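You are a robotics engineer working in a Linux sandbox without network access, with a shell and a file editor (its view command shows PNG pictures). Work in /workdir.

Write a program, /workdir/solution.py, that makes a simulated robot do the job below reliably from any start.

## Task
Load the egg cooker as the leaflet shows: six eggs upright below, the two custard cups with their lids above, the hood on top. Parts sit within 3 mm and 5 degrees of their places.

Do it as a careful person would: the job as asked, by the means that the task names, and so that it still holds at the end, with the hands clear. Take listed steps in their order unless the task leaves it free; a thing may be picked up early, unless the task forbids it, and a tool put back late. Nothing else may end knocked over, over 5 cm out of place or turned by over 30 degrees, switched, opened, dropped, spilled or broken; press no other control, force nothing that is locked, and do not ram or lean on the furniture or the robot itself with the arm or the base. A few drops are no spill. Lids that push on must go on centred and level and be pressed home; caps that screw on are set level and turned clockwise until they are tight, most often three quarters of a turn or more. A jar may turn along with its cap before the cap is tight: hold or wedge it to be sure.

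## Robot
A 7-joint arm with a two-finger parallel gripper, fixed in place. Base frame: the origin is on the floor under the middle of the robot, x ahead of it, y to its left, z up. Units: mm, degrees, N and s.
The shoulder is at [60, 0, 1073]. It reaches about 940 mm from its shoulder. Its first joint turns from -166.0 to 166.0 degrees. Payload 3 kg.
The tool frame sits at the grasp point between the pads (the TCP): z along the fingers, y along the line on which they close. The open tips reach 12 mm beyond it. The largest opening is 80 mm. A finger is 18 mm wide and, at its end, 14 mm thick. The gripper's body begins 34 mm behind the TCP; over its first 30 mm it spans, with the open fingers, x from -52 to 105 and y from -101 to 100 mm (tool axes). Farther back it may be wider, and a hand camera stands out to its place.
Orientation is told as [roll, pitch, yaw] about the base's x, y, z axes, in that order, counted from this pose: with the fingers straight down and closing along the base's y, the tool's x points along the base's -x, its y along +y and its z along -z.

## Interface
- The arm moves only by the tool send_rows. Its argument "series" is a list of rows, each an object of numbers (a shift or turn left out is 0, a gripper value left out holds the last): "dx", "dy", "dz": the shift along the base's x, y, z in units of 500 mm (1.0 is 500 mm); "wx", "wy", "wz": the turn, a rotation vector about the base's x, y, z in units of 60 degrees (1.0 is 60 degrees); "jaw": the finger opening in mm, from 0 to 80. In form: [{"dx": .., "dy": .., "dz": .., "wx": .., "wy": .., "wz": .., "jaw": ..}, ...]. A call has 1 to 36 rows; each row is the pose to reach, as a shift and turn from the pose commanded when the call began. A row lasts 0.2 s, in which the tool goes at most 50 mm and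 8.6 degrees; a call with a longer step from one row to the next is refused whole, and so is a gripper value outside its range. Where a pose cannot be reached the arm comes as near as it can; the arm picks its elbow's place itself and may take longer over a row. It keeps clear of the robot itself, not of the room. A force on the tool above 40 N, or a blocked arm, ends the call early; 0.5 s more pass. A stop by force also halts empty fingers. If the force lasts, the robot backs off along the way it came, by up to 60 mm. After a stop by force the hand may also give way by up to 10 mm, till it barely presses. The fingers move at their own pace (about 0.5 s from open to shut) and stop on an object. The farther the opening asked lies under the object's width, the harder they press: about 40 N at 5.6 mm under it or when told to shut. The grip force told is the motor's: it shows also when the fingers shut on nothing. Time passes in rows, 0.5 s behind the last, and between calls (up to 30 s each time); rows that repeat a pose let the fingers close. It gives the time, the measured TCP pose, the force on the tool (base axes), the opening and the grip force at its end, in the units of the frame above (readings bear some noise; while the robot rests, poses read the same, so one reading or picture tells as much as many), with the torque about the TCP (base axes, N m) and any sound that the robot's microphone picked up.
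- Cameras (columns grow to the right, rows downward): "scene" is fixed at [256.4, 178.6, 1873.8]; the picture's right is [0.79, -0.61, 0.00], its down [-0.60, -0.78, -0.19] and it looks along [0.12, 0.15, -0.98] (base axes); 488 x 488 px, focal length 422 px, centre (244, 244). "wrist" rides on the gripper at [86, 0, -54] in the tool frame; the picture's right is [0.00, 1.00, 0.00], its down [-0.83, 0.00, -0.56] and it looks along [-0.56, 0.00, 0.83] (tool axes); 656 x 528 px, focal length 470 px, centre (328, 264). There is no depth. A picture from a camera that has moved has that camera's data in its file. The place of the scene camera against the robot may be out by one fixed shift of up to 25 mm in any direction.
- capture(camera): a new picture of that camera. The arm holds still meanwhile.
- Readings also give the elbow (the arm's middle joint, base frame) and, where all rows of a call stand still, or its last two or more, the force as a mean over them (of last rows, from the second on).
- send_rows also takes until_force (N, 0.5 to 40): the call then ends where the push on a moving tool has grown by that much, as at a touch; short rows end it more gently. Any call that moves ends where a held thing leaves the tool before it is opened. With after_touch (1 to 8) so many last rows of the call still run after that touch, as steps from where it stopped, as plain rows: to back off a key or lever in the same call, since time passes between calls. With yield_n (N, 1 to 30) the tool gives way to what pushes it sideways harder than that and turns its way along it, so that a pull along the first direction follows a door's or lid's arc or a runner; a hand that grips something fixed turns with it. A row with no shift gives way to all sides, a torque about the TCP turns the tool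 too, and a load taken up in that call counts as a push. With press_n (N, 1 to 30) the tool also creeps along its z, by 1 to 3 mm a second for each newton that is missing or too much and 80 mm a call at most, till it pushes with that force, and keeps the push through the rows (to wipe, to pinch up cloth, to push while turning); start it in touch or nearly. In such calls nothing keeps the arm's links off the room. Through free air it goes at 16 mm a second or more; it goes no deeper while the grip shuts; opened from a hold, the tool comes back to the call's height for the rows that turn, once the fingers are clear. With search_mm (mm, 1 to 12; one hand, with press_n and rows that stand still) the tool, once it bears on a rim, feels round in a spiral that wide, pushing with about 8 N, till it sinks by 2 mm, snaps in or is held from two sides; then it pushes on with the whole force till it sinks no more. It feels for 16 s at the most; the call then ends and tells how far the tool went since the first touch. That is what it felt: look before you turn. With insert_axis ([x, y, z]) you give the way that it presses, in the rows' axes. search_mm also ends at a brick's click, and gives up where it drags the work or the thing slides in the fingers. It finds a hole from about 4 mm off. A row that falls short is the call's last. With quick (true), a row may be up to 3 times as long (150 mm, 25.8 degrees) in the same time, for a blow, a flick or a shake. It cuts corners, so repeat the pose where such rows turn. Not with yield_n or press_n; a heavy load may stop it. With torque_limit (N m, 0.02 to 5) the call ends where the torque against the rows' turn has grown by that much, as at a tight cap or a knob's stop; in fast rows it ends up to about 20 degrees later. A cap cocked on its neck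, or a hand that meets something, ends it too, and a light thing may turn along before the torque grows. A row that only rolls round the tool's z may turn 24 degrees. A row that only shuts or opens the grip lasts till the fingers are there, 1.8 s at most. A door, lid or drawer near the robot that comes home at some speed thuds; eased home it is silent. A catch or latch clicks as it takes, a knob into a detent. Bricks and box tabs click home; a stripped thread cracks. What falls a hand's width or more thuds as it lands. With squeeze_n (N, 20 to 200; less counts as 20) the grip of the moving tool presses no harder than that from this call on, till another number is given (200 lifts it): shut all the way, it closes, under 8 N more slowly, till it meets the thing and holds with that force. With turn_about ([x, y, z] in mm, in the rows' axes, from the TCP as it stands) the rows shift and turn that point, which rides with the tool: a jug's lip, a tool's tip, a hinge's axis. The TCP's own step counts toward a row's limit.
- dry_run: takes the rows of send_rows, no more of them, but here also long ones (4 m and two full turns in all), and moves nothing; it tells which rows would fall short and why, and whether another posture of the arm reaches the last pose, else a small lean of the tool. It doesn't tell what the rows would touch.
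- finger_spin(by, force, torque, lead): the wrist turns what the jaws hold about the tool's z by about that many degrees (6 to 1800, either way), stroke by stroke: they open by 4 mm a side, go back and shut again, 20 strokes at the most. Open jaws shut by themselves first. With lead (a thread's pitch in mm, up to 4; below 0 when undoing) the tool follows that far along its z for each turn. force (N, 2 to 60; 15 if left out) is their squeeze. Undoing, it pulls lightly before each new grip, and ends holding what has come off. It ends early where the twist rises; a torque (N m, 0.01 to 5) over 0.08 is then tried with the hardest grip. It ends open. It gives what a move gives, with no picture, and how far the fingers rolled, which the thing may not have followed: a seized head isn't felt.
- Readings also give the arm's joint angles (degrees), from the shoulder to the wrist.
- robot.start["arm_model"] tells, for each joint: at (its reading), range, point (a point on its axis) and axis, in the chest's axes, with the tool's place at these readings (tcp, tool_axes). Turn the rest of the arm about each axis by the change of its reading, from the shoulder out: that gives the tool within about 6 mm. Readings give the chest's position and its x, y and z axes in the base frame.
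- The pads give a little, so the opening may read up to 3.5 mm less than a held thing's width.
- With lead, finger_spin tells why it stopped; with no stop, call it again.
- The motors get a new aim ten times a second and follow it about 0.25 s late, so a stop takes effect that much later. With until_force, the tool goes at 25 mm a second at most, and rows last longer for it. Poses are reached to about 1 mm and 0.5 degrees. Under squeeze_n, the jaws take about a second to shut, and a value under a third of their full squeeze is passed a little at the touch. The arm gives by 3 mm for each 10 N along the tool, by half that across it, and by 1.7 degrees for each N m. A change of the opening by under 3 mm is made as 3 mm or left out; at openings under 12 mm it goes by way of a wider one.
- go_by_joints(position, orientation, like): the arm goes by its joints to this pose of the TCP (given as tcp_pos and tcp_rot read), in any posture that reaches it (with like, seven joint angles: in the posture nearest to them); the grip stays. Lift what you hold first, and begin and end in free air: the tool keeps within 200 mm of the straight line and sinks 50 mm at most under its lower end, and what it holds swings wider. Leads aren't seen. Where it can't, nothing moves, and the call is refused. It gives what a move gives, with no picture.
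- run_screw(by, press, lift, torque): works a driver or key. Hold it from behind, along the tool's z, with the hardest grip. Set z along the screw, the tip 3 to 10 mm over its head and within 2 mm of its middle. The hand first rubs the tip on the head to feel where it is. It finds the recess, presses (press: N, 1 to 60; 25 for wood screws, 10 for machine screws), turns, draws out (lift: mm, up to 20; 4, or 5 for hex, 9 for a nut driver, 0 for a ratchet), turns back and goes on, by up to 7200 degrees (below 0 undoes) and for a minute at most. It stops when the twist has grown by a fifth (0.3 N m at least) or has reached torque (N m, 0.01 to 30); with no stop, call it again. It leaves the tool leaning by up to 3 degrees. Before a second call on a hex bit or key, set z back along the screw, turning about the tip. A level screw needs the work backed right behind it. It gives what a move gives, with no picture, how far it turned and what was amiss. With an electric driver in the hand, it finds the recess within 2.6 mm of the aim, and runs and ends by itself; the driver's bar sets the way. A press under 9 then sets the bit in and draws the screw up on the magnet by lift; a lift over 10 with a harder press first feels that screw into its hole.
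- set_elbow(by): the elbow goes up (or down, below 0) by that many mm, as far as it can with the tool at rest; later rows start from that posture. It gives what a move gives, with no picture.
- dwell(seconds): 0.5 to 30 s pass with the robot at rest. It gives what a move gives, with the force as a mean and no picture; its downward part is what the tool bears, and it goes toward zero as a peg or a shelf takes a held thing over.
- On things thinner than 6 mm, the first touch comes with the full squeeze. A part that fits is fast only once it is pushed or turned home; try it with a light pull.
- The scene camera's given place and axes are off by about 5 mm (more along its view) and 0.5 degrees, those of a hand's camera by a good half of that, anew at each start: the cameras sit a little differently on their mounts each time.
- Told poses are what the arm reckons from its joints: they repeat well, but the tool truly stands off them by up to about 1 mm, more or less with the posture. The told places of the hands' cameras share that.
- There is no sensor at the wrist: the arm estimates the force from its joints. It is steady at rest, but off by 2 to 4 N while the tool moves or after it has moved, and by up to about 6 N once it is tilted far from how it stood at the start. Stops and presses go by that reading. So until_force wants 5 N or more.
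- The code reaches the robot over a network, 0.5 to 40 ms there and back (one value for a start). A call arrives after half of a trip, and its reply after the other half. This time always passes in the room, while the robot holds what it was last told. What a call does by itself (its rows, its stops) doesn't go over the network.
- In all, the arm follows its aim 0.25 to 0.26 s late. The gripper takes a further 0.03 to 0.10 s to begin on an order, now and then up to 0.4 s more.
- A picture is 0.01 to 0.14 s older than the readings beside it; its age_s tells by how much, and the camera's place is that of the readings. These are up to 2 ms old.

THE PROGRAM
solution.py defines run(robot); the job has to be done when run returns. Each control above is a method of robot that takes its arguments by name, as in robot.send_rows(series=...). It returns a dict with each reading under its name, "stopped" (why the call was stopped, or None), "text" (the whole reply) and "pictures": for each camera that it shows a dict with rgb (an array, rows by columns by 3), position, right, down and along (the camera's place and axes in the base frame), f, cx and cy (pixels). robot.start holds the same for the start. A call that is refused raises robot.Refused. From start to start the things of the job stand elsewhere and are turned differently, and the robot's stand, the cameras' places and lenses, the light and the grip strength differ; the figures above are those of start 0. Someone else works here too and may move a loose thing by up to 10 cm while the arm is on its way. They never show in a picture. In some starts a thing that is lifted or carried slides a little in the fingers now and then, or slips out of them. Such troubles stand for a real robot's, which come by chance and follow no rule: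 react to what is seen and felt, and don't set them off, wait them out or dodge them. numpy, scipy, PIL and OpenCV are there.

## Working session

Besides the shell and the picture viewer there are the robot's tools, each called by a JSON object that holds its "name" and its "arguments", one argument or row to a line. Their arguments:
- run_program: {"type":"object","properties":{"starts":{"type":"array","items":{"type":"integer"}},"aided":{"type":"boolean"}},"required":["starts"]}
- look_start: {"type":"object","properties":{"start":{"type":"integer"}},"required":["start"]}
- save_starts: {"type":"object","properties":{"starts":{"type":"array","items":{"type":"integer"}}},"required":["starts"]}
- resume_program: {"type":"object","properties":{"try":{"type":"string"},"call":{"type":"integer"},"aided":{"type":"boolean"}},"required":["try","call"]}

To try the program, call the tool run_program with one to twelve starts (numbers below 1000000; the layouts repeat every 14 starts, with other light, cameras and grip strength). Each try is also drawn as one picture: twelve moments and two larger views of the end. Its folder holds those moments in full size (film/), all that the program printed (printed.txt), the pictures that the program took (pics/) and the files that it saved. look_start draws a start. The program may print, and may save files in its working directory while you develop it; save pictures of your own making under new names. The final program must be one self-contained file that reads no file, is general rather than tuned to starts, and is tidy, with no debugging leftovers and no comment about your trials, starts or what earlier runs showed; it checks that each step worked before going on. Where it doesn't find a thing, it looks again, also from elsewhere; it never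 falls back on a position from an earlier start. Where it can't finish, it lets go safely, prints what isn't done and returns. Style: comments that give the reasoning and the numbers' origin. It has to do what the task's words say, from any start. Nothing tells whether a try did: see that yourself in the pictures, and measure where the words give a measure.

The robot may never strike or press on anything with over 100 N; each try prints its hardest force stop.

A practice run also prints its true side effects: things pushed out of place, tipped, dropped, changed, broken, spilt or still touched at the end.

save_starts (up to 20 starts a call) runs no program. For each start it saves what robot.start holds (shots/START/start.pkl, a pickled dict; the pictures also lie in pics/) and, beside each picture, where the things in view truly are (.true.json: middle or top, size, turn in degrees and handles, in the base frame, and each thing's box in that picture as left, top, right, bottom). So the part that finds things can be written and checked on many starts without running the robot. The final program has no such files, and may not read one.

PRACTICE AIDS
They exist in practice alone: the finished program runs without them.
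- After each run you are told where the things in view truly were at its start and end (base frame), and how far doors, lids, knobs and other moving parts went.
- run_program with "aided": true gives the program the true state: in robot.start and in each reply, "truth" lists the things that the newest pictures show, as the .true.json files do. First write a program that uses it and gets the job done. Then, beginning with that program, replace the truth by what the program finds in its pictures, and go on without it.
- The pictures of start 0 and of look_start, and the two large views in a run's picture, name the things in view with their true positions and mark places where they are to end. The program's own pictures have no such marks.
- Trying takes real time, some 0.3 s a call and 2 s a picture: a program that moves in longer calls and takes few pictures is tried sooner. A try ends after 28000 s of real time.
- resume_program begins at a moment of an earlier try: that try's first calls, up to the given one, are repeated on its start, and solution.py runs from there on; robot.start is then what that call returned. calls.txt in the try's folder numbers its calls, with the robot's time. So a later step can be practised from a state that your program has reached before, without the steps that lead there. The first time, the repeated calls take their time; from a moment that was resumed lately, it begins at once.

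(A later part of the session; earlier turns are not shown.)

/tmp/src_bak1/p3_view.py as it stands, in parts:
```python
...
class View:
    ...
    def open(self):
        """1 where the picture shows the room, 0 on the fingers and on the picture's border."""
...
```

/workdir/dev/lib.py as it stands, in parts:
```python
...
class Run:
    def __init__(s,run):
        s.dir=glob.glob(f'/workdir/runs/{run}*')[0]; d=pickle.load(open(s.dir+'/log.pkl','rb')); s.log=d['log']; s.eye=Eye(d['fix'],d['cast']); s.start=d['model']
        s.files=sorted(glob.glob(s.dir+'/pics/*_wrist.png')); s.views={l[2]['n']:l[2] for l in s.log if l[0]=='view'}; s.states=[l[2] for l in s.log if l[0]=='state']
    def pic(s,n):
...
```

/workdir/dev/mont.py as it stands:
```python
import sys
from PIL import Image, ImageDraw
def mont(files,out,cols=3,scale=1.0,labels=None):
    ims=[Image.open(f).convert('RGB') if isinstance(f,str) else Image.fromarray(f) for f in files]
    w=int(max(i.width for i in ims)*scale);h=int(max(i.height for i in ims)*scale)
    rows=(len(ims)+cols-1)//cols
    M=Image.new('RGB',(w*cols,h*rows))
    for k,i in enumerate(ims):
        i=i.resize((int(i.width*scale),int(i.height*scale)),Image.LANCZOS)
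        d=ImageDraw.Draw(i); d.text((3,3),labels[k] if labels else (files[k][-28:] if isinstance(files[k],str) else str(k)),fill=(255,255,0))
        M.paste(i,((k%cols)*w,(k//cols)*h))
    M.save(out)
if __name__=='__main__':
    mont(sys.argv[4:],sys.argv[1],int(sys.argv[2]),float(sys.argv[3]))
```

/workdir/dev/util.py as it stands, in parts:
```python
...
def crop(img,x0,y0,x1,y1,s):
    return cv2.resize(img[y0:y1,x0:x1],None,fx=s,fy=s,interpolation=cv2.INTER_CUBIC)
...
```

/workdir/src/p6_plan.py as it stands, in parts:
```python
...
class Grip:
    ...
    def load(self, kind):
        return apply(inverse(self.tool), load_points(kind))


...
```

```bash
cd /workdir && cat runs/025_start1000/pics/003_wrist.json | head -40; cat > dev/eggpics.py <<'EOF'
import sys,glob,json,numpy as np
sys.path.insert(0,'/workdir/dev')
from mont import mont
from PIL import Image
def collar_pics(run):
    P=[]
    for f in sorted(glob.glob(run+'/pics/*_wrist.json')):
        j=json.load(open(f)); P.append((f[:-5]+'.png',np.array(j['position']),np.array(j['along'])))
    # the last two pictures look at the hood
    def meet(a,b):
        A=np.zeros((3,3));r=np.zeros(3)
        for _,p,d in (a,b):
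            M=np.eye(3)-np.outer(d,d)/(d@d);A+=M;r+=M@p
        x=np.linalg.lstsq(A,r,rcond=None)[0]
        return x,max(np.linalg.norm(np.cross(x-p,d)) for _,p,d in (a,b))
    top,_=meet(P[-2],P[-1])
    out=[]
    for a,b in zip(P,P[1:]):
        x,e=meet(a,b)
        if e<4 and np.linalg.norm((x-top)[:2])<12 and min(np.linalg.norm(x-a[1]),np.linalg.norm(x-b[1]))>270:
            out.append((a[0],b[0],round(x[2]-top[2])))
    return out
if __name__=='__main__':
    for run in sys.argv[1:]:
        print(run,[(a[-13:-10],b[-13:-10],z) for a,b,z in collar_pics(run)])
EOF
python dev/eggpics.py runs/025_start10*
```

```text
{"position": [459.7, -189.4, 1266.3], "right": [0.4239, 0.9057, 0.0002], "down": [0.9031, -0.4228, 0.0743], "along": [0.0673, -0.0312, -0.9972], "f": 469.6, "cx": 328.0, "cy": 264.0, "age_s": 0.043}runs/025_start1000 [('063', '065', -125), ('255', '257', -73), ('277', '279', -67), ('391', '393', 0)]
runs/025_start1001 [('029', '031', -141), ('064', '067', -126), ('265', '267', -74), ('288', '290', -69), ('421', '424', 0)]
runs/025_start1002 [('029', '031', -140), ('080', '083', -130), ('315', '317', -75), ('336', '338', -73), ('446', '448', 0)]
runs/025_start1003 [('029', '031', -141), ('066', '069', -127), ('378', '380', -76), ('399', '401', -71), ('510', '512', 0)]
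runs/025_start1004 [('029', '031', -143), ('064', '066', -128), ('263', '265', -75), ('284', '286', -71), ('393', '395', 0)]
runs/025_start1005 [('029', '031', -143), ('063', '065', -126), ('253', '255', -77), ('274', '276', -71), ('383', '385', 0)]
runs/025_start1006 [('029', '032', -143), ('065', '068', -128), ('372', '374', -75), ('393', '395', -72), ('503', '505', 0)]
runs/025_start1007 [('029', '031', -138), ('064', '067', -131), ('232', '234', -78), ('254', '256', -72), ('365', '367', 0)]
runs/025_start1008 [('029', '031', -140), ('066', '069', -127), ('325', '327', -73), ('346', '348', -70), ('460', '462', 0)]
runs/025_start1009 [('029', '031', -143), ('064', '067', -129), ('261', '263', -77), ('284', '286', -70), ('393', '396', 0)]
```

```bash
cd /workdir && cat > dev/eggm.py <<'EOF'
import sys,numpy as np
sys.path.insert(0,'/workdir/dev')
from eggpics import collar_pics
from mont import mont
from PIL import Image
out=sys.argv[1];ims=[];lab=[]
for run in sys.argv[2:]:
    a,b,_=collar_pics(run)[-3]
    for f in (a,b):
        ims.append(np.array(Image.open(f).convert('RGB').crop((108,110,548,440))));lab.append(run[-4:]+' '+f[-13:-10])
mont(ims,out,4,1.0,lab)
EOF
python dev/eggm.py /tmp/eggsA.png runs/025_start100[0-5]; python dev/eggm.py /tmp/eggsB.png runs/025_start100[6-9]
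```

```text
(no output)
```

View /tmp/eggsA.png

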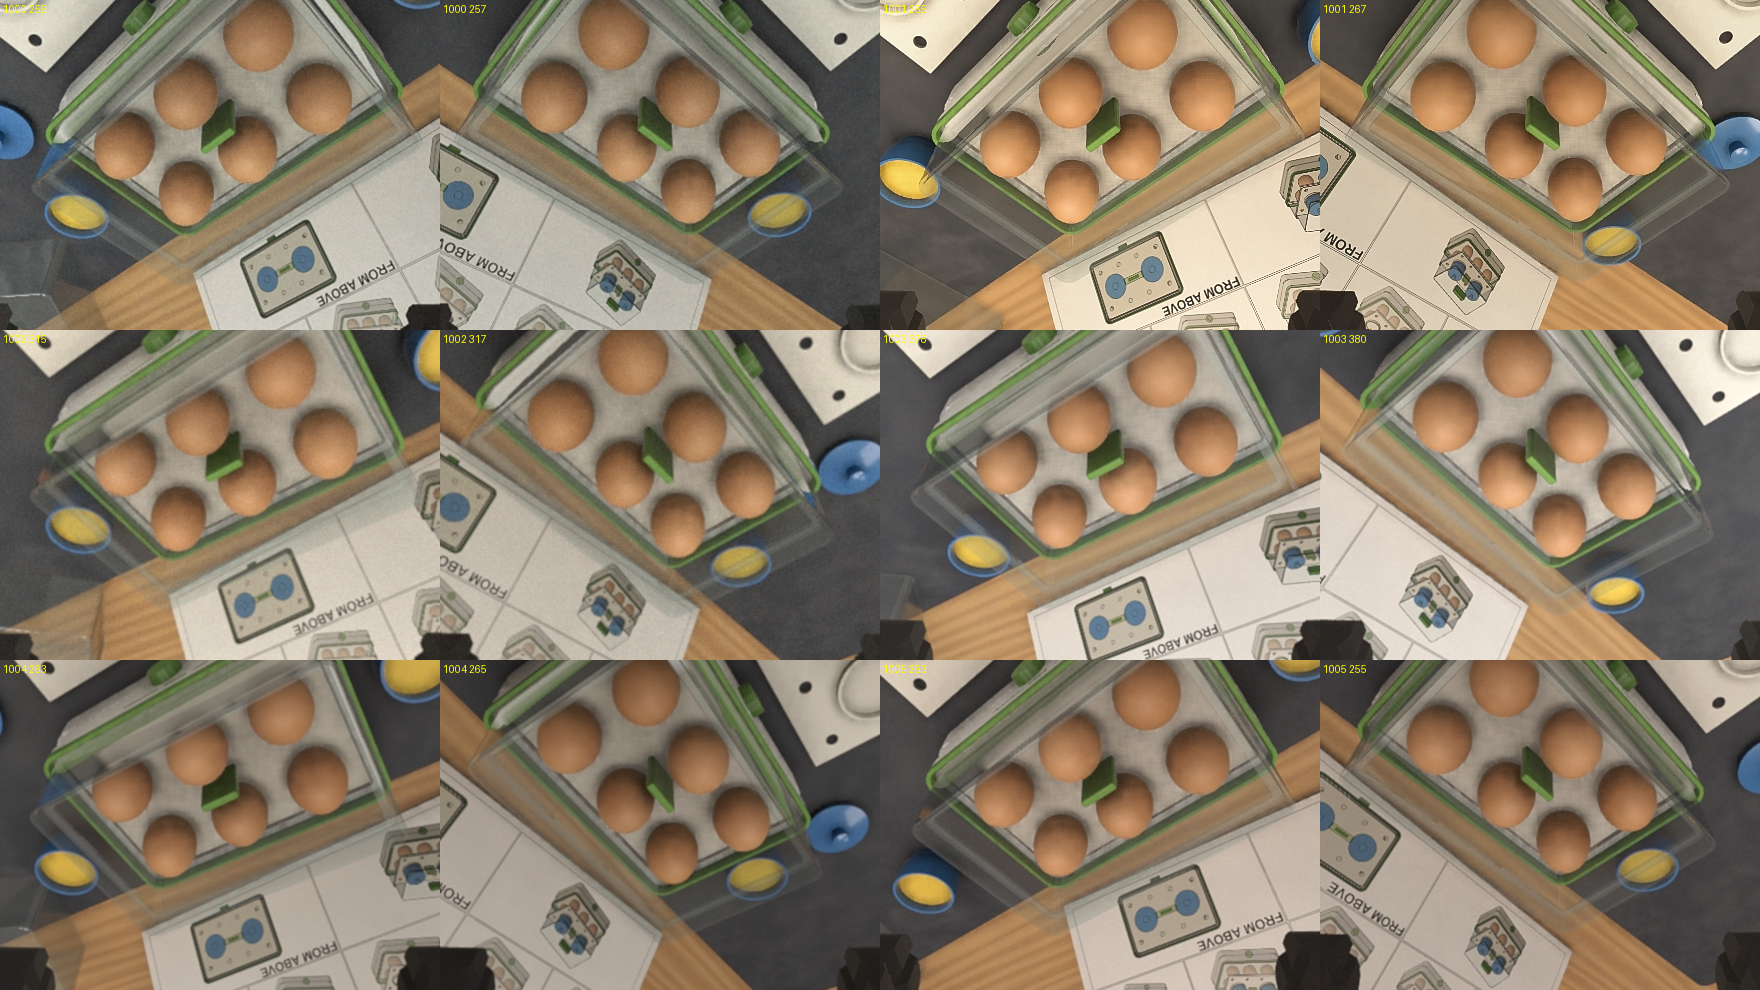

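View /tmp/eggsB.png

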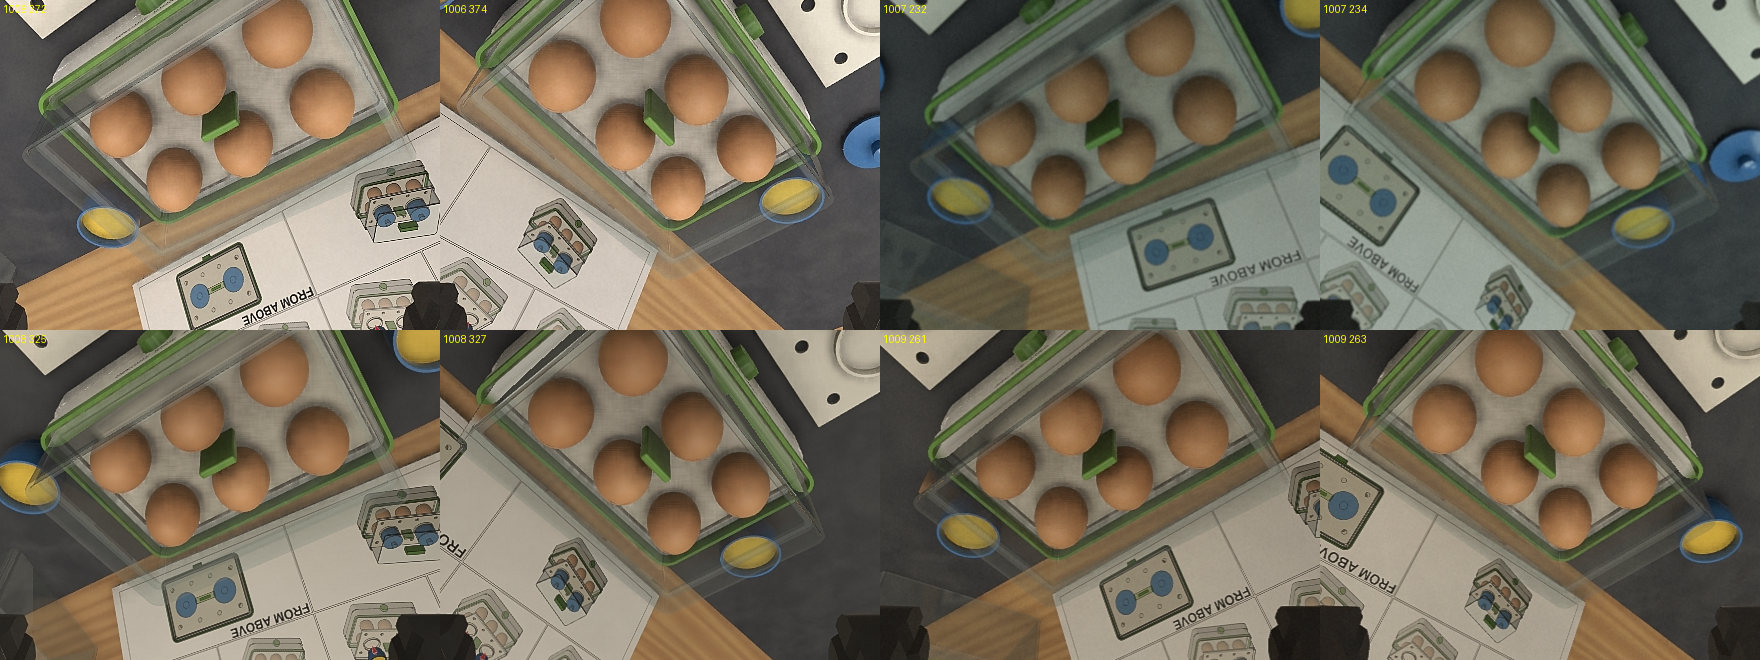

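```bash
cd /workdir && for s in 1003 1006; do echo == $s; grep -n "go_by_joints" runs/025_start$s/calls.txt | awk -F: '{print $2}' | awk '$1>30' ; done; grep -v -E "s (send_rows|capture|set_elbow|go_by_joints)$" runs/025_start1003/calls.txt runs/025_start1006/calls.txt | head
```

```text
== 1003
57 126.8 s go_by_joints
59 128.9 s go_by_joints
61 130.5 s go_by_joints
63 132.0 s go_by_joints
65 133.5 s go_by_joints
67 134.9 s go_by_joints
69 136.4 s go_by_joints
71 138.0 s go_by_joints
73 140.1 s go_by_joints
75 141.5 s go_by_joints
77 143.0 s go_by_joints
79 152.1 s go_by_joints
81 154.4 s go_by_joints
83 156.1 s go_by_joints
85 158.0 s go_by_joints
87 160.3 s go_by_joints
89 161.8 s go_by_joints
91 163.7 s go_by_joints
93 166.0 s go_by_joints
95 167.7 s go_by_joints
97 168.8 s go_by_joints
99 170.3 s go_by_joints
101 171.9 s go_by_joints
103 173.2 s go_by_joints
105 174.7 s go_by_joints
107 176.3 s go_by_joints
144 263.0 s go_by_joints
464 1009.4 s go_by_joints
== 1006
260 595.4 s go_by_joints
455 1051.1 s go_by_joints
```

```bash
cd /workdir && sed -n 40,58p runs/025_start1003/calls.txt | tr '\n' ';'; echo; sed -n 105,175p runs/025_start1003/calls.txt | tr '\n' ';'; echo; ls runs/025_start1003/pics/*wrist.png | sed 's/.*pics.//;s/_wrist.png//' | tr '\n' ' '; echo; sed -n 240,300p runs/025_start1006/calls.txt | tr '\n' ';'; echo;  ls runs/025_start1006/pics/*wrist.png | sed 's/.*pics.//;s/_wrist.png//' | tr '\n' ' '
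```

```text
40 85.1 s capture;41 86.2 s send_rows;42 89.8 s send_rows;43 90.9 s send_rows;44 92.6 s send_rows;45 97.3 s send_rows;46 101.0 s send_rows;47 102.6 s send_rows;48 107.1 s send_rows;49 109.2 s send_rows;50 111.1 s send_rows;51 115.1 s send_rows;52 118.0 s send_rows;53 118.0 s capture;54 121.8 s send_rows;55 121.8 s capture;56 123.8 s send_rows;57 126.8 s go_by_joints;58 126.8 s capture;
105 174.7 s go_by_joints;106 174.7 s capture;107 176.3 s go_by_joints;108 176.3 s capture;109 185.4 s send_rows;110 185.5 s capture;111 186.9 s set_elbow;112 191.1 s send_rows;113 191.1 s capture;114 195.4 s send_rows;115 199.4 s send_rows;116 199.4 s capture;117 200.5 s send_rows;118 204.1 s send_rows;119 205.4 s send_rows;120 207.2 s send_rows;121 212.1 s send_rows;122 215.6 s send_rows;123 218.1 s send_rows;124 222.2 s send_rows;125 223.4 s send_rows;126 225.3 s send_rows;127 228.4 s send_rows;128 228.4 s capture;129 232.2 s send_rows;130 232.2 s capture;131 235.7 s send_rows;132 235.7 s capture;133 239.8 s send_rows;134 239.9 s capture;135 243.4 s send_rows;136 247.1 s send_rows;137 247.2 s capture;138 248.3 s send_rows;139 251.8 s send_rows;140 254.5 s send_rows;141 255.7 s send_rows;142 257.6 s send_rows;143 260.1 s send_rows;144 263.0 s go_by_joints;145 266.3 s send_rows;146 266.3 s capture;147 269.7 s send_rows;148 269.7 s capture;149 273.7 s send_rows;150 273.8 s capture;151 277.9 s send_rows;152 277.9 s capture;153 282.9 s send_rows;154 282.9 s capture;155 284.0 s send_rows;156 287.6 s send_rows;157 288.9 s send_rows;158 290.8 s send_rows;159 295.7 s send_rows;160 298.6 s send_rows;161 300.9 s send_rows;162 305.3 s send_rows;163 306.6 s send_rows;164 308.5 s send_rows;165 311.9 s send_rows;166 311.9 s capture;167 315.6 s send_rows;168 315.7 s capture;169 319.8 s send_rows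;170 319.9 s capture;171 324.0 s send_rows;172 324.0 s capture;173 329.3 s send_rows;174 329.3 s capture;175 330.5 s send_rows;
000 003 006 008 010 013 015 017 019 022 024 026 029 031 035 038 040 043 045 048 066 069 072 075 077 079 081 083 086 088 090 092 094 097 099 101 103 106 108 110 112 114 117 119 121 123 125 127 130 133 137 151 153 156 158 161 172 174 176 179 181 195 197 199 201 204 217 219 221 224 226 243 245 247 249 253 266 268 270 272 274 289 291 293 295 297 310 312 314 317 319 332 334 336 338 341 355 357 359 362 364 378 380 382 384 386 399 401 403 405 408 421 423 425 427 430 443 445 447 449 451 465 467 469 471 474 486 488 490 492 494 510 512 
240 549.8 s send_rows;241 551.8 s send_rows;242 555.8 s send_rows;243 555.8 s capture;244 559.6 s send_rows;245 559.6 s capture;246 565.2 s send_rows;247 565.3 s capture;248 569.5 s send_rows;249 569.5 s capture;250 575.6 s send_rows;251 575.7 s capture;252 576.9 s send_rows;253 580.6 s send_rows;254 581.9 s send_rows;255 584.0 s send_rows;256 586.3 s send_rows;257 589.2 s send_rows;258 591.1 s send_rows;259 593.5 s send_rows;260 595.4 s go_by_joints;261 598.4 s send_rows;262 598.4 s capture;263 602.0 s send_rows;264 602.1 s capture;265 606.1 s send_rows;266 606.1 s capture;267 610.4 s send_rows;268 610.4 s capture;269 618.3 s send_rows;270 618.3 s capture;271 619.5 s send_rows;272 623.1 s send_rows;273 624.4 s send_rows;274 626.3 s send_rows;275 631.2 s send_rows;276 632.3 s send_rows;277 633.9 s send_rows;278 638.0 s send_rows;279 638.9 s send_rows;280 640.9 s send_rows;281 644.4 s send_rows;282 644.5 s capture;283 648.3 s send_rows;284 648.3 s capture;285 650.2 s send_rows;286 650.3 s capture;287 654.5 s send_rows;288 654.5 s capture;289 659.1 s send_rows;290 659.2 s capture;291 660.4 s send_rows;292 664.1 s send_rows;293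 665.4 s send_rows;294 667.5 s send_rows;295 672.6 s send_rows;296 676.0 s send_rows;297 677.5 s send_rows;298 682.0 s send_rows;299 683.2 s send_rows;300 685.1 s send_rows;
000 003 006 008 010 012 015 017 019 022 024 026 029 032 035 038 040 043 045 048 065 068 070 073 077 092 095 098 100 102 117 119 122 124 126 140 143 145 147 149 166 168 170 173 175 190 192 194 196 199 215 217 219 221 225 238 241 243 245 249 261 263 265 267 270 283 285 288 290 292 304 306 308 310 312 325 327 329 331 333 348 350 353 355 358 372 374 376 378 380 393 395 397 399 401 415 417 419 421 424 437 439 441 443 445 458 460 462 464 466 479 481 483 485 488 503 505 
```

```bash
cd /workdir && cat > dev/pc.py <<'EOF'
import sys,glob
sys.path.insert(0,'/workdir/dev')
from mont import mont
run,out=sys.argv[1:3];want=[int(x) for x in sys.argv[3:]]
caps=[int(l.split()[0]) for l in open(run+'/calls.txt') if l.strip().endswith('capture')]
pics=sorted(glob.glob(run+'/pics/*_wrist.png'))[1:]
print(len(caps),len(pics))
m=dict(zip(caps,pics))
mont([m[w] for w in want],out,3,0.8,[str(w) for w in want])
EOF
python dev/pc.py runs/025_start1003 /tmp/m1003.png 53 55 132 134 137 146 148 150 154; python dev/pc.py runs/025_start1006 /tmp/m1006.png 247 249 251 262 264 266 270 282 290
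```

```text
132 132
116 116
```

View /tmp/m1003.png

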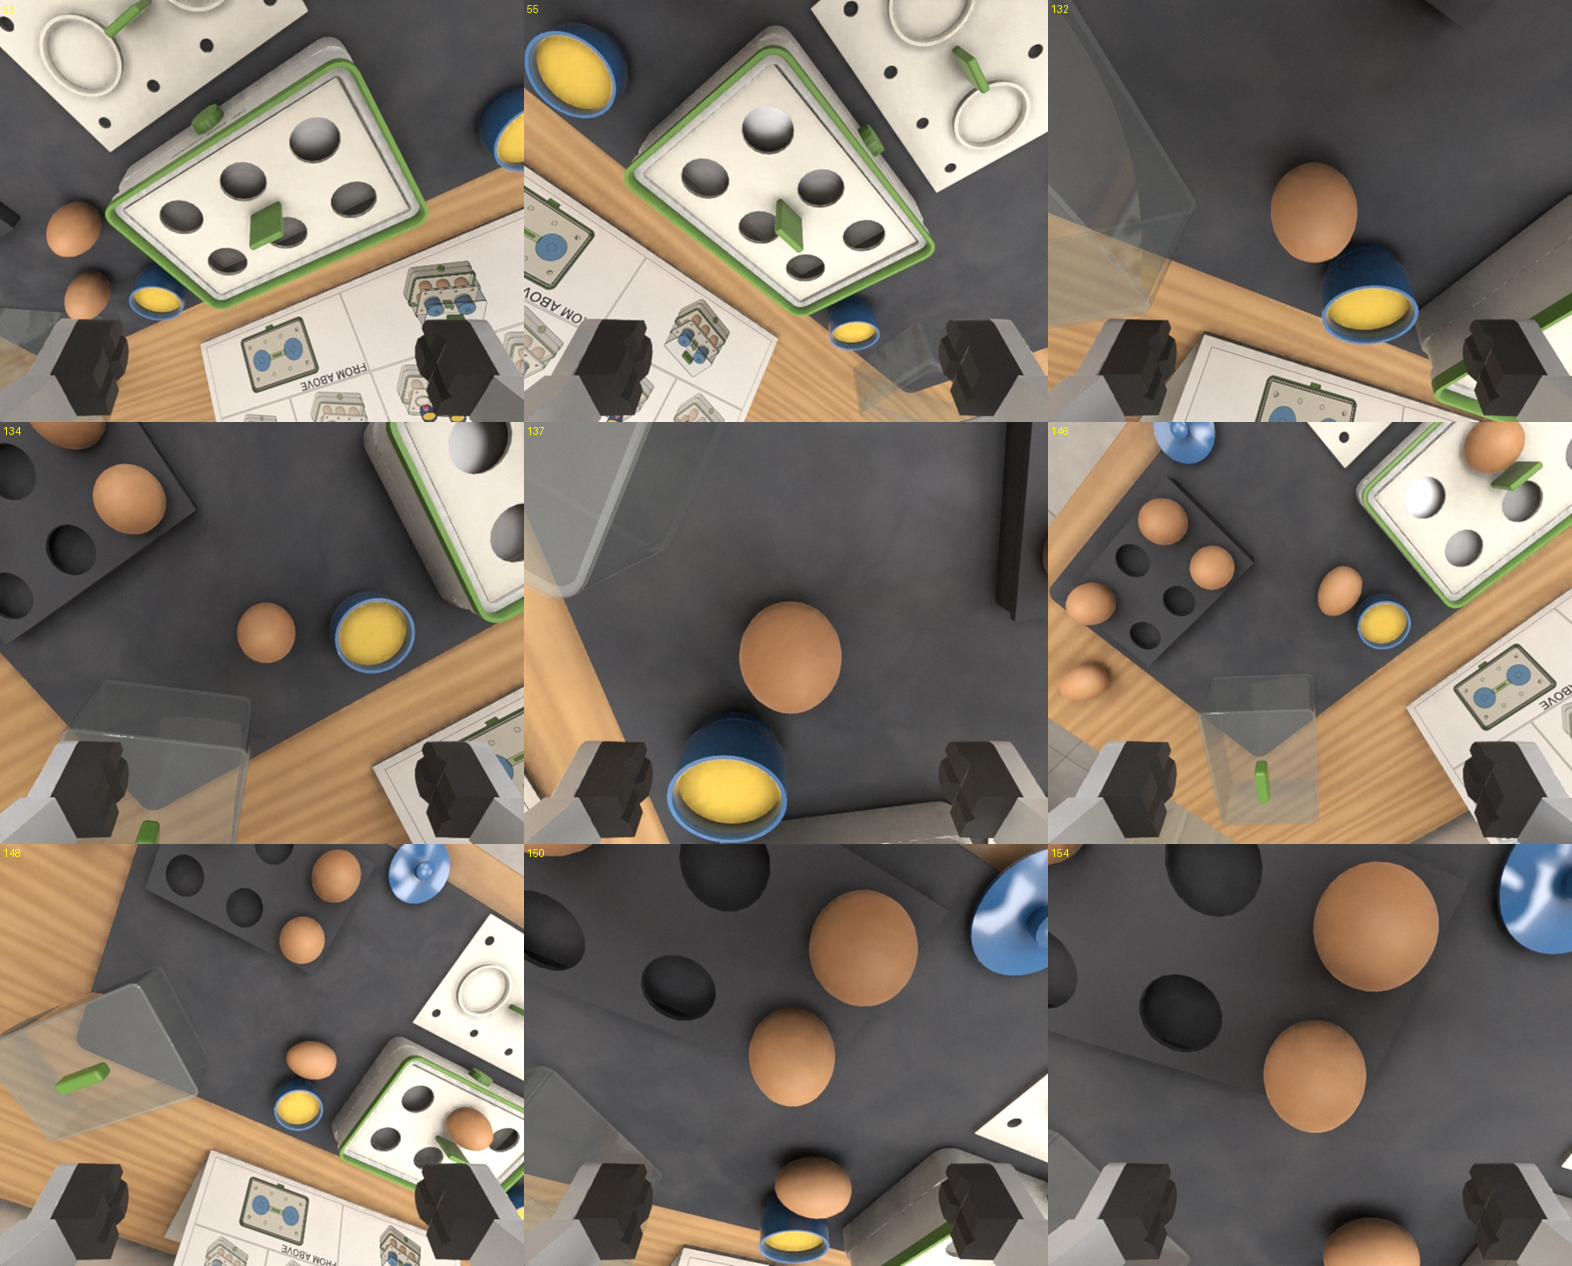

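View /tmp/m1006.png

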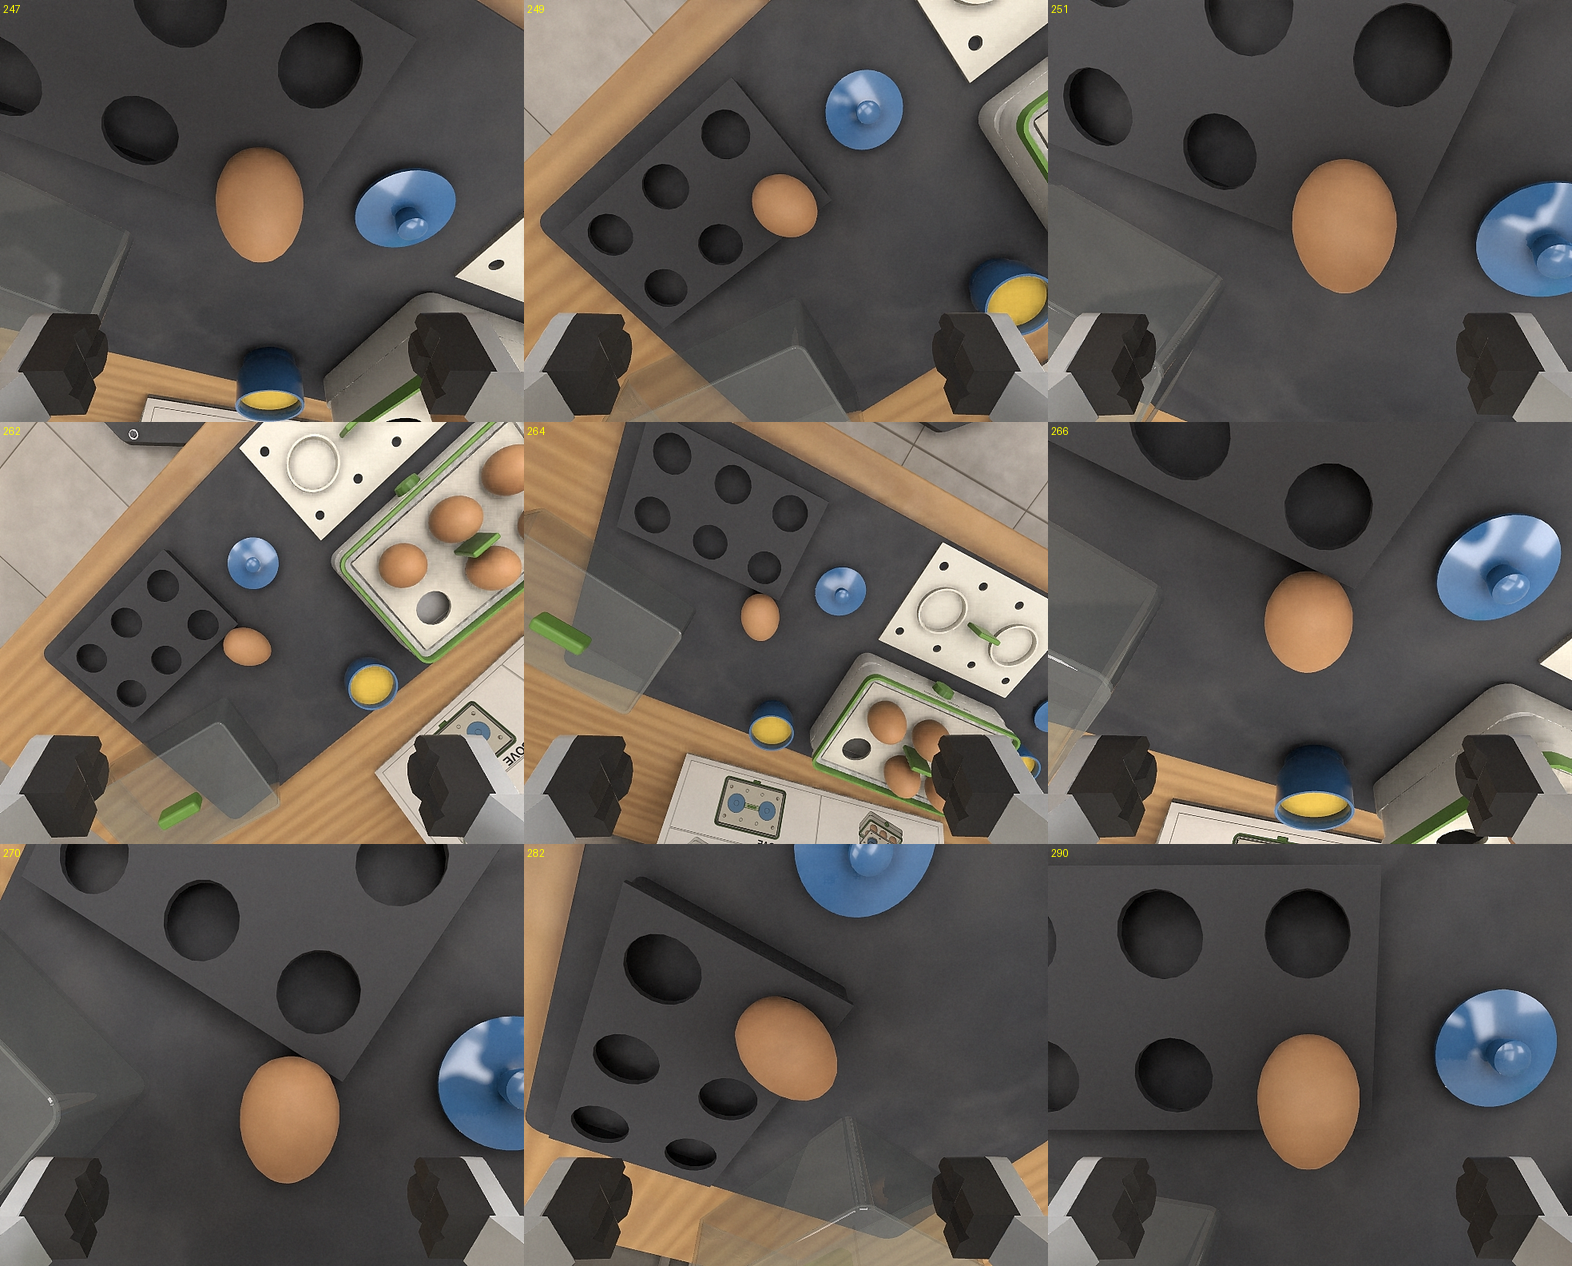

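```bash
cd /workdir && python - <<'EOF'
import sys,glob
sys.path.insert(0,'/workdir/dev')
from mont import mont
run='runs/025_start1003'
p=sorted(glob.glob(run+'/pics/*_wrist.png'))
mont([run+'/pics/000_scene.png']+p[1:20],'/tmp/m1003b.png',5,0.55)
EOF
sed -n 1,56p runs/025_start1003/calls.txt | tr '\n' ';'
```

```text
1 1.3 s send_rows;2 3.6 s go_by_joints;3 3.6 s capture;4 5.0 s go_by_joints;5 5.0 s capture;6 6.4 s go_by_joints;7 6.4 s capture;8 8.5 s go_by_joints;9 8.6 s capture;10 10.7 s go_by_joints;11 10.7 s capture;12 12.8 s go_by_joints;13 12.8 s capture;14 14.2 s go_by_joints;15 14.2 s capture;16 15.6 s go_by_joints;17 15.6 s capture;18 17.1 s go_by_joints;19 17.1 s capture;20 18.6 s go_by_joints;21 18.6 s capture;22 20.8 s go_by_joints;23 20.8 s capture;24 47.9 s send_rows;25 47.9 s capture;26 52.7 s send_rows;27 52.7 s capture;28 53.8 s set_elbow;29 58.7 s send_rows;30 58.7 s capture;31 63.8 s send_rows;32 63.9 s capture;33 67.2 s send_rows;34 67.2 s capture;35 75.4 s send_rows;36 75.4 s capture;37 79.5 s send_rows;38 79.6 s capture;39 85.0 s send_rows;40 85.1 s capture;41 86.2 s send_rows;42 89.8 s send_rows;43 90.9 s send_rows;44 92.6 s send_rows;45 97.3 s send_rows;46 101.0 s send_rows;47 102.6 s send_rows;48 107.1 s send_rows;49 109.2 s send_rows;50 111.1 s send_rows;51 115.1 s send_rows;52 118.0 s send_rows;53 118.0 s capture;54 121.8 s send_rows;55 121.8 s capture;56 123.8 s send_rows;
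```

View /tmp/m1003b.png

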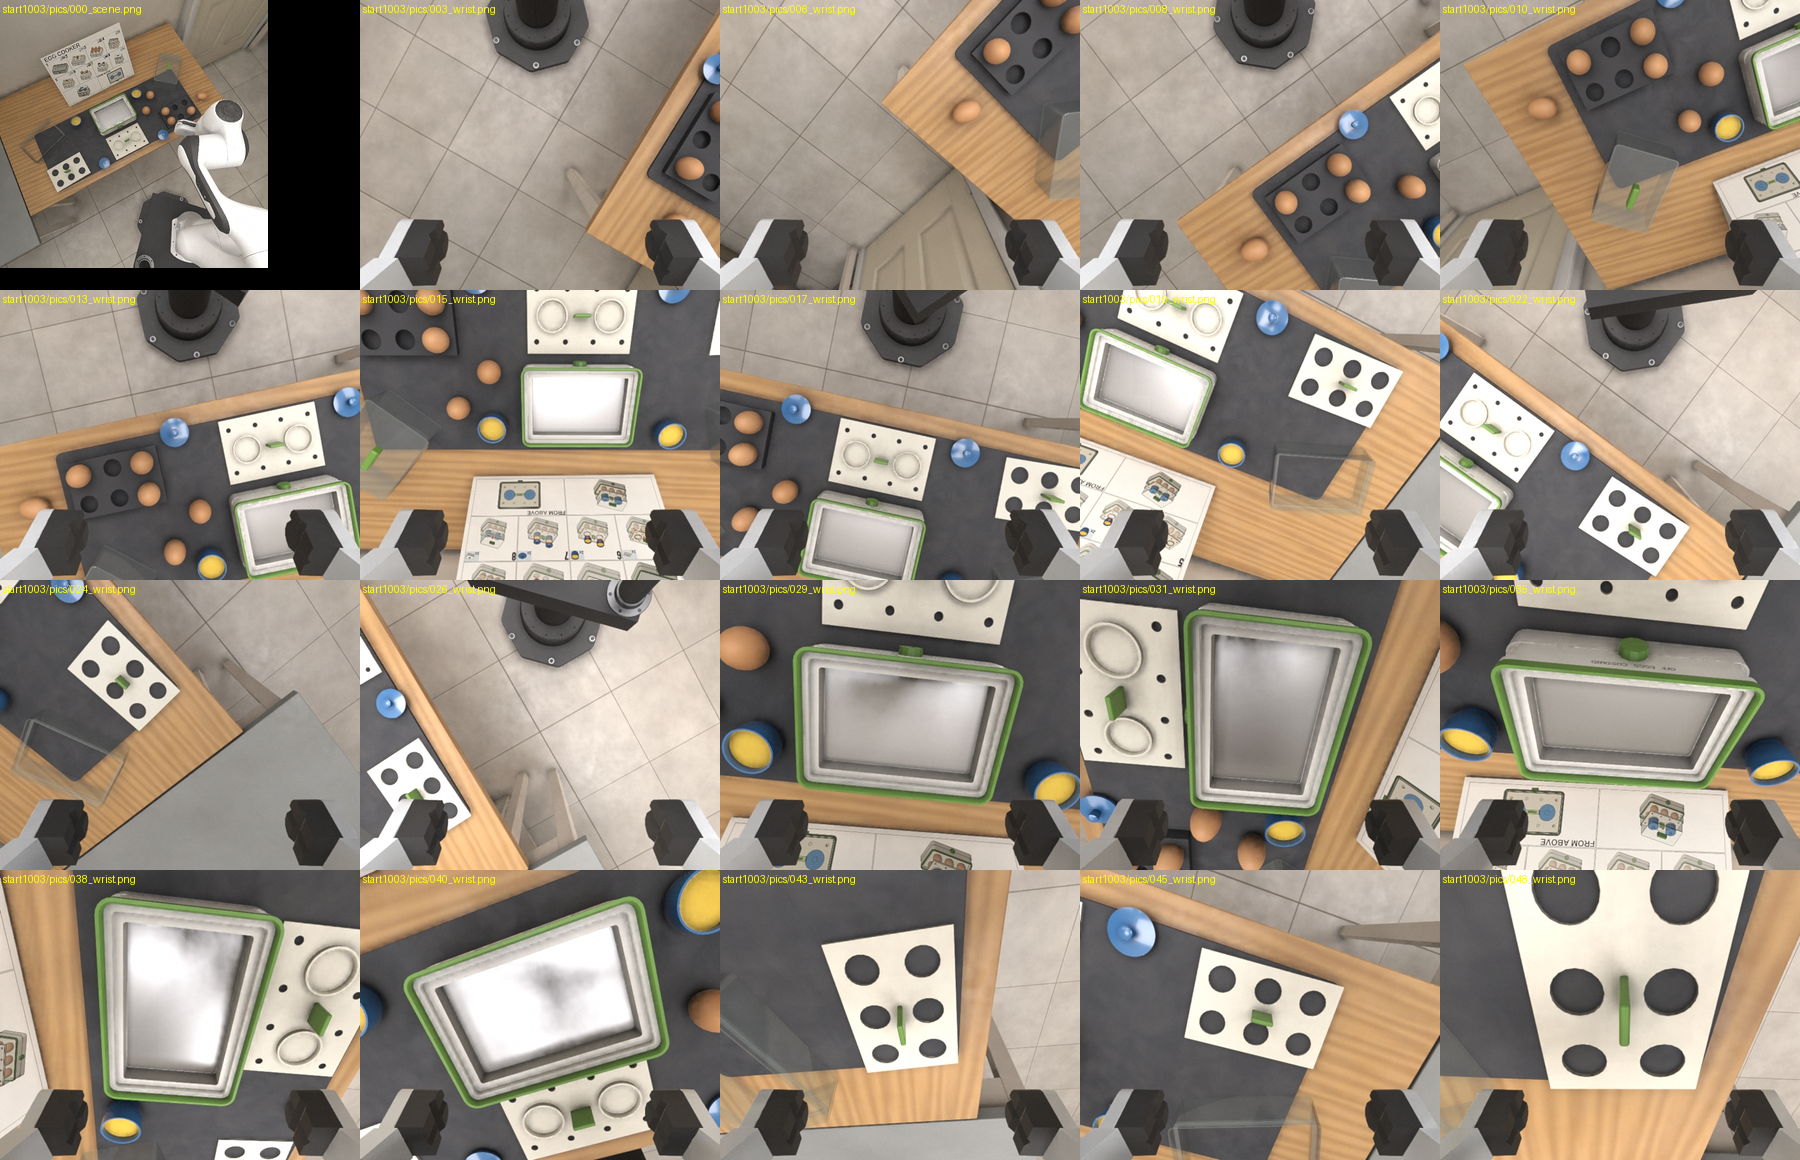

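```bash
cd /workdir && cp solution.py dev/final_025.py && cat > solution.py <<'EOF'
def show(reply):
    print(reply['tcp_pos'], reply['tcp_rot'], reply['finger_gap'], reply['force'], reply['stopped'])
    for t in reply.get('truth', []):
        if 'egg' in str(t.get('name', '')):
            print('   ', t)
def run(robot):
    show(robot.start)
    show(robot.capture(camera='wrist'))
    show(robot.capture(camera='scene'))
EOF
```

```text
(no output)
```

{"name": "resume_program", "arguments": {
  "try": "025_start1003",
  "call": 139,
  "aided": true
}}

```text
start 1003: the program crashed; ended at 252 s after 1 calls; force stops 0; side effects: none; picture: runs/026_start1003/film.png
truly, at the start (base frame, mm): egg rack middle [137.0, 665.0, 769.0], turned -42.0 degrees; egg middle [548.0, 226.0, 782.0], turned -45.0 degrees; egg middle [592.0, 269.0, 782.0], turned -45.0 degrees; egg middle [664.0, 375.0, 776.0], turned -45.0 degrees; egg middle [569.0, 372.0, 776.0], turned -99.0 degrees; egg middle [636.0, 138.0, 782.0], turned -45.0 degrees; egg middle [749.0, 94.0, 762.0], turned 27.0 degrees; steam collar middle [248.0, 838.0, 779.0], turned 155.0 degrees; cup shelf middle [380.0, 423.0, 766.0], turned -45.0 degrees; custard cup middle [400.0, 716.0, 768.0], turned -7.0 degrees; cup lid middle [232.0, 501.0, 761.0], turned 158.0 degrees; custard cup middle [647.0, 450.0, 768.0], turned 134.0 degrees; cup lid middle [467.0, 247.0, 761.0], turned -135.0 degrees; steam hood middle [834.0, 321.0, 792.0], turned -176.0 degrees
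truly, at the end (base frame, mm): egg rack middle [495.0, 536.0, 815.0], turned -45.0 degrees; egg middle [617.0, 401.0, 770.0], turned -117.0 degrees; egg middle [473.0, 514.0, 814.0], turned -177.0 degrees; egg middle [636.0, 138.0, 782.0], turned -45.0 degrees; egg middle [749.0, 94.0, 762.0], turned 27.0 degrees; steam collar middle [248.0, 838.0, 779.0], turned 155.0 degrees; cup shelf middle [380.0, 423.0, 766.0], turned -45.0 degrees; custard cup middle [400.0, 716.0, 768.0], turned -7.0 degrees; cup lid middle [232.0, 501.0, 761.0], turned 158.0 degrees; custard cup middle [647.0, 450.0, 768.0], turned 134.0 degrees; cup lid middle [467.0, 247.0, 761.0], turned -135.0 degrees; steam hood middle [834.0, 321.0, 792.0], turned -176.0 degrees; egg cooker middle [491.0, 533.0, 778.0], turned -45.0 degrees; black work board middle [451.0, 494.0, 752.0], turned -45.0 degrees; egg cooker leaflet middle [698.0, 718.0, 873.0], turned -44.0 degrees
[663.1, 376.8, 778.7] [-0.2, 10.3, 124.8] 52.5 [1.0, 0.0, 1.0] None
    {'name': 'egg rack', 'centre': [495.0, 536.0, 815.0], 'size': [190.0, 126.0, 42.0], 'yaw': -45.0, 'tilt': 0, 'foot_top_z': [794.0, 836.0]}
    {'name': 'egg', 'centre': [548.0, 226.0, 782.0], 'size': [43.0, 43.0, 56.0], 'yaw': -45.0, 'tilt': 0, 'foot_top_z': [754.0, 810.0]}
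    {'name': 'egg', 'centre': [592.0, 269.0, 782.0], 'size': [43.0, 43.0, 56.0], 'yaw': -45.0, 'tilt': 0, 'foot_top_z': [754.0, 810.0]}
    {'name': 'egg', 'centre': [617.0, 401.0, 770.0], 'size': [43.0, 43.0, 56.0], 'yaw': -117.0, 'tilt': 89, 'foot_top_z': [743.0, 796.0]}
    {'name': 'egg', 'centre': [473.0, 514.0, 814.0], 'size': [43.0, 43.0, 56.0], 'yaw': -177.0, 'tilt': 1, 'foot_top_z': [785.0, 842.0]}
    {'name': 'egg', 'centre': [636.0, 138.0, 782.0], 'size': [43.0, 43.0, 56.0], 'yaw': -45.0, 'tilt': 0, 'foot_top_z': [754.0, 810.0]}
    {'name': 'egg', 'centre': [749.0, 94.0, 762.0], 'size': [43.0, 43.0, 56.0], 'yaw': 27.0, 'tilt': 84, 'foot_top_z': [730.0, 793.0]}
    {'name': 'egg cooker', 'centre': [491.0, 533.0, 778.0], 'size': [214.0, 158.0, 60.0], 'yaw': -45.0, 'tilt': 0, 'foot_top_z': [748.0, 808.0]}
Traceback (most recent call last):
  File "solution.py", line 8, in run
    show(robot.capture(camera='wrist'))
    ~~~~^^^^^^^^^^^^^^^^^^^^^^^^^^^^^^^
  File "solution.py", line 2, in show
    print(reply['tcp_pos'], reply['tcp_rot'], reply['finger_gap'], reply['force'], reply['stopped'])
          ~~~~~^^^^^^^^^^^
KeyError: 'tcp_pos'
```

```bash
cd /workdir && cat > solution.py <<'EOF'
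import numpy as np
def eggs(reply):
    return [(t['centre'], t['tilt']) for t in reply.get('truth', []) if t['name'] == 'egg' and abs(t['centre'][0] - 650) < 60 and abs(t['centre'][1] - 380) < 60]
def run(robot):
    r = robot.start
    print(r['tcp_pos'], r['tcp_rot'], r['finger_gap'], eggs(r), eggs(robot.capture(camera='wrist')))
    for k in range(7):
        r = robot.send_rows(series=[dict(dz=-5 / 500), dict(dz=-10 / 500), dict(dz=-10 / 500)], until_force=12)
        print(r['tcp_pos'], r['finger_gap'], r['force'], r['stopped'], eggs(r), eggs(robot.capture(camera='wrist')))
EOF
```

```text
(no output)
```

{"name": "resume_program", "arguments": {
  "try": "025_start1003",
  "call": 138,
  "aided": true
}}

```text
start 1003: the program ran to its end; ended at 256 s after 15 calls; force stops 0; side effects: none; picture: runs/027_start1003/film.png
truly, at the start (base frame, mm): egg rack middle [137.0, 665.0, 769.0], turned -42.0 degrees; egg middle [548.0, 226.0, 782.0], turned -45.0 degrees; egg middle [592.0, 269.0, 782.0], turned -45.0 degrees; egg middle [664.0, 375.0, 776.0], turned -45.0 degrees; egg middle [569.0, 372.0, 776.0], turned -99.0 degrees; egg middle [636.0, 138.0, 782.0], turned -45.0 degrees; egg middle [749.0, 94.0, 762.0], turned 27.0 degrees; steam collar middle [248.0, 838.0, 779.0], turned 155.0 degrees; cup shelf middle [380.0, 423.0, 766.0], turned -45.0 degrees; custard cup middle [400.0, 716.0, 768.0], turned -7.0 degrees; cup lid middle [232.0, 501.0, 761.0], turned 158.0 degrees; custard cup middle [647.0, 450.0, 768.0], turned 134.0 degrees; cup lid middle [467.0, 247.0, 761.0], turned -135.0 degrees; steam hood middle [834.0, 321.0, 792.0], turned -176.0 degrees
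truly, at the end (base frame, mm): egg rack middle [495.0, 536.0, 815.0], turned -45.0 degrees; egg middle [617.0, 401.0, 770.0], turned -117.0 degrees; egg middle [473.0, 514.0, 814.0], turned -177.0 degrees; egg middle [636.0, 138.0, 782.0], turned -45.0 degrees; egg middle [749.0, 94.0, 762.0], turned 27.0 degrees; steam collar middle [248.0, 838.0, 779.0], turned 155.0 degrees; cup shelf middle [380.0, 423.0, 766.0], turned -45.0 degrees; custard cup middle [400.0, 716.0, 768.0], turned -7.0 degrees; cup lid middle [232.0, 501.0, 761.0], turned 158.0 degrees; custard cup middle [647.0, 450.0, 768.0], turned 134.0 degrees; cup lid middle [467.0, 247.0, 761.0], turned -135.0 degrees; steam hood middle [834.0, 321.0, 792.0], turned -176.0 degrees; egg cooker middle [491.0, 533.0, 778.0], turned -45.0 degrees; black work board middle [451.0, 494.0, 752.0], turned -45.0 degrees; egg cooker leaflet middle [698.0, 718.0, 873.0], turned -44.0 degrees
[663.3, 377.2, 848.3] [-0.2, 10.3, 125.4] 52.5 [([617.0, 401.0, 770.0], 89)] [([617.0, 401.0, 770.0], 89)]
[663.8, 377.4, 838.6] 52.5 [-0.1, -0.9, 0.7] None [([617.0, 401.0, 770.0], 89)] [([617.0, 401.0, 770.0], 89)]
[663.4, 377.1, 828.2] 52.5 [0.0, 0.0, 1.8] None [([617.0, 401.0, 770.0], 89)] [([617.0, 401.0, 770.0], 89)]
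[663.5, 377.2, 818.9] 52.5 [0.3, 0.1, 1.1] None [([617.0, 401.0, 770.0], 89)] [([617.0, 401.0, 770.0], 89)]
[663.2, 376.9, 808.5] 52.5 [-0.1, 2.1, 2.2] None [([617.0, 401.0, 770.0], 89)] [([617.0, 401.0, 770.0], 89)]
[663.5, 377.1, 798.5] 52.5 [-1.6, 1.3, 1.3] None [([617.0, 401.0, 770.0], 89)] [([617.0, 401.0, 770.0], 89)]
[663.1, 377.2, 788.0] 52.5 [-1.6, 0.6, 1.7] None [([617.0, 401.0, 770.0], 89)] [([617.0, 401.0, 770.0], 89)]
[663.1, 377.2, 778.8] 52.5 [0.0, 0.2, 0.9] None [([617.0, 401.0, 770.0], 89)] [([617.0, 401.0, 770.0], 89)]
```

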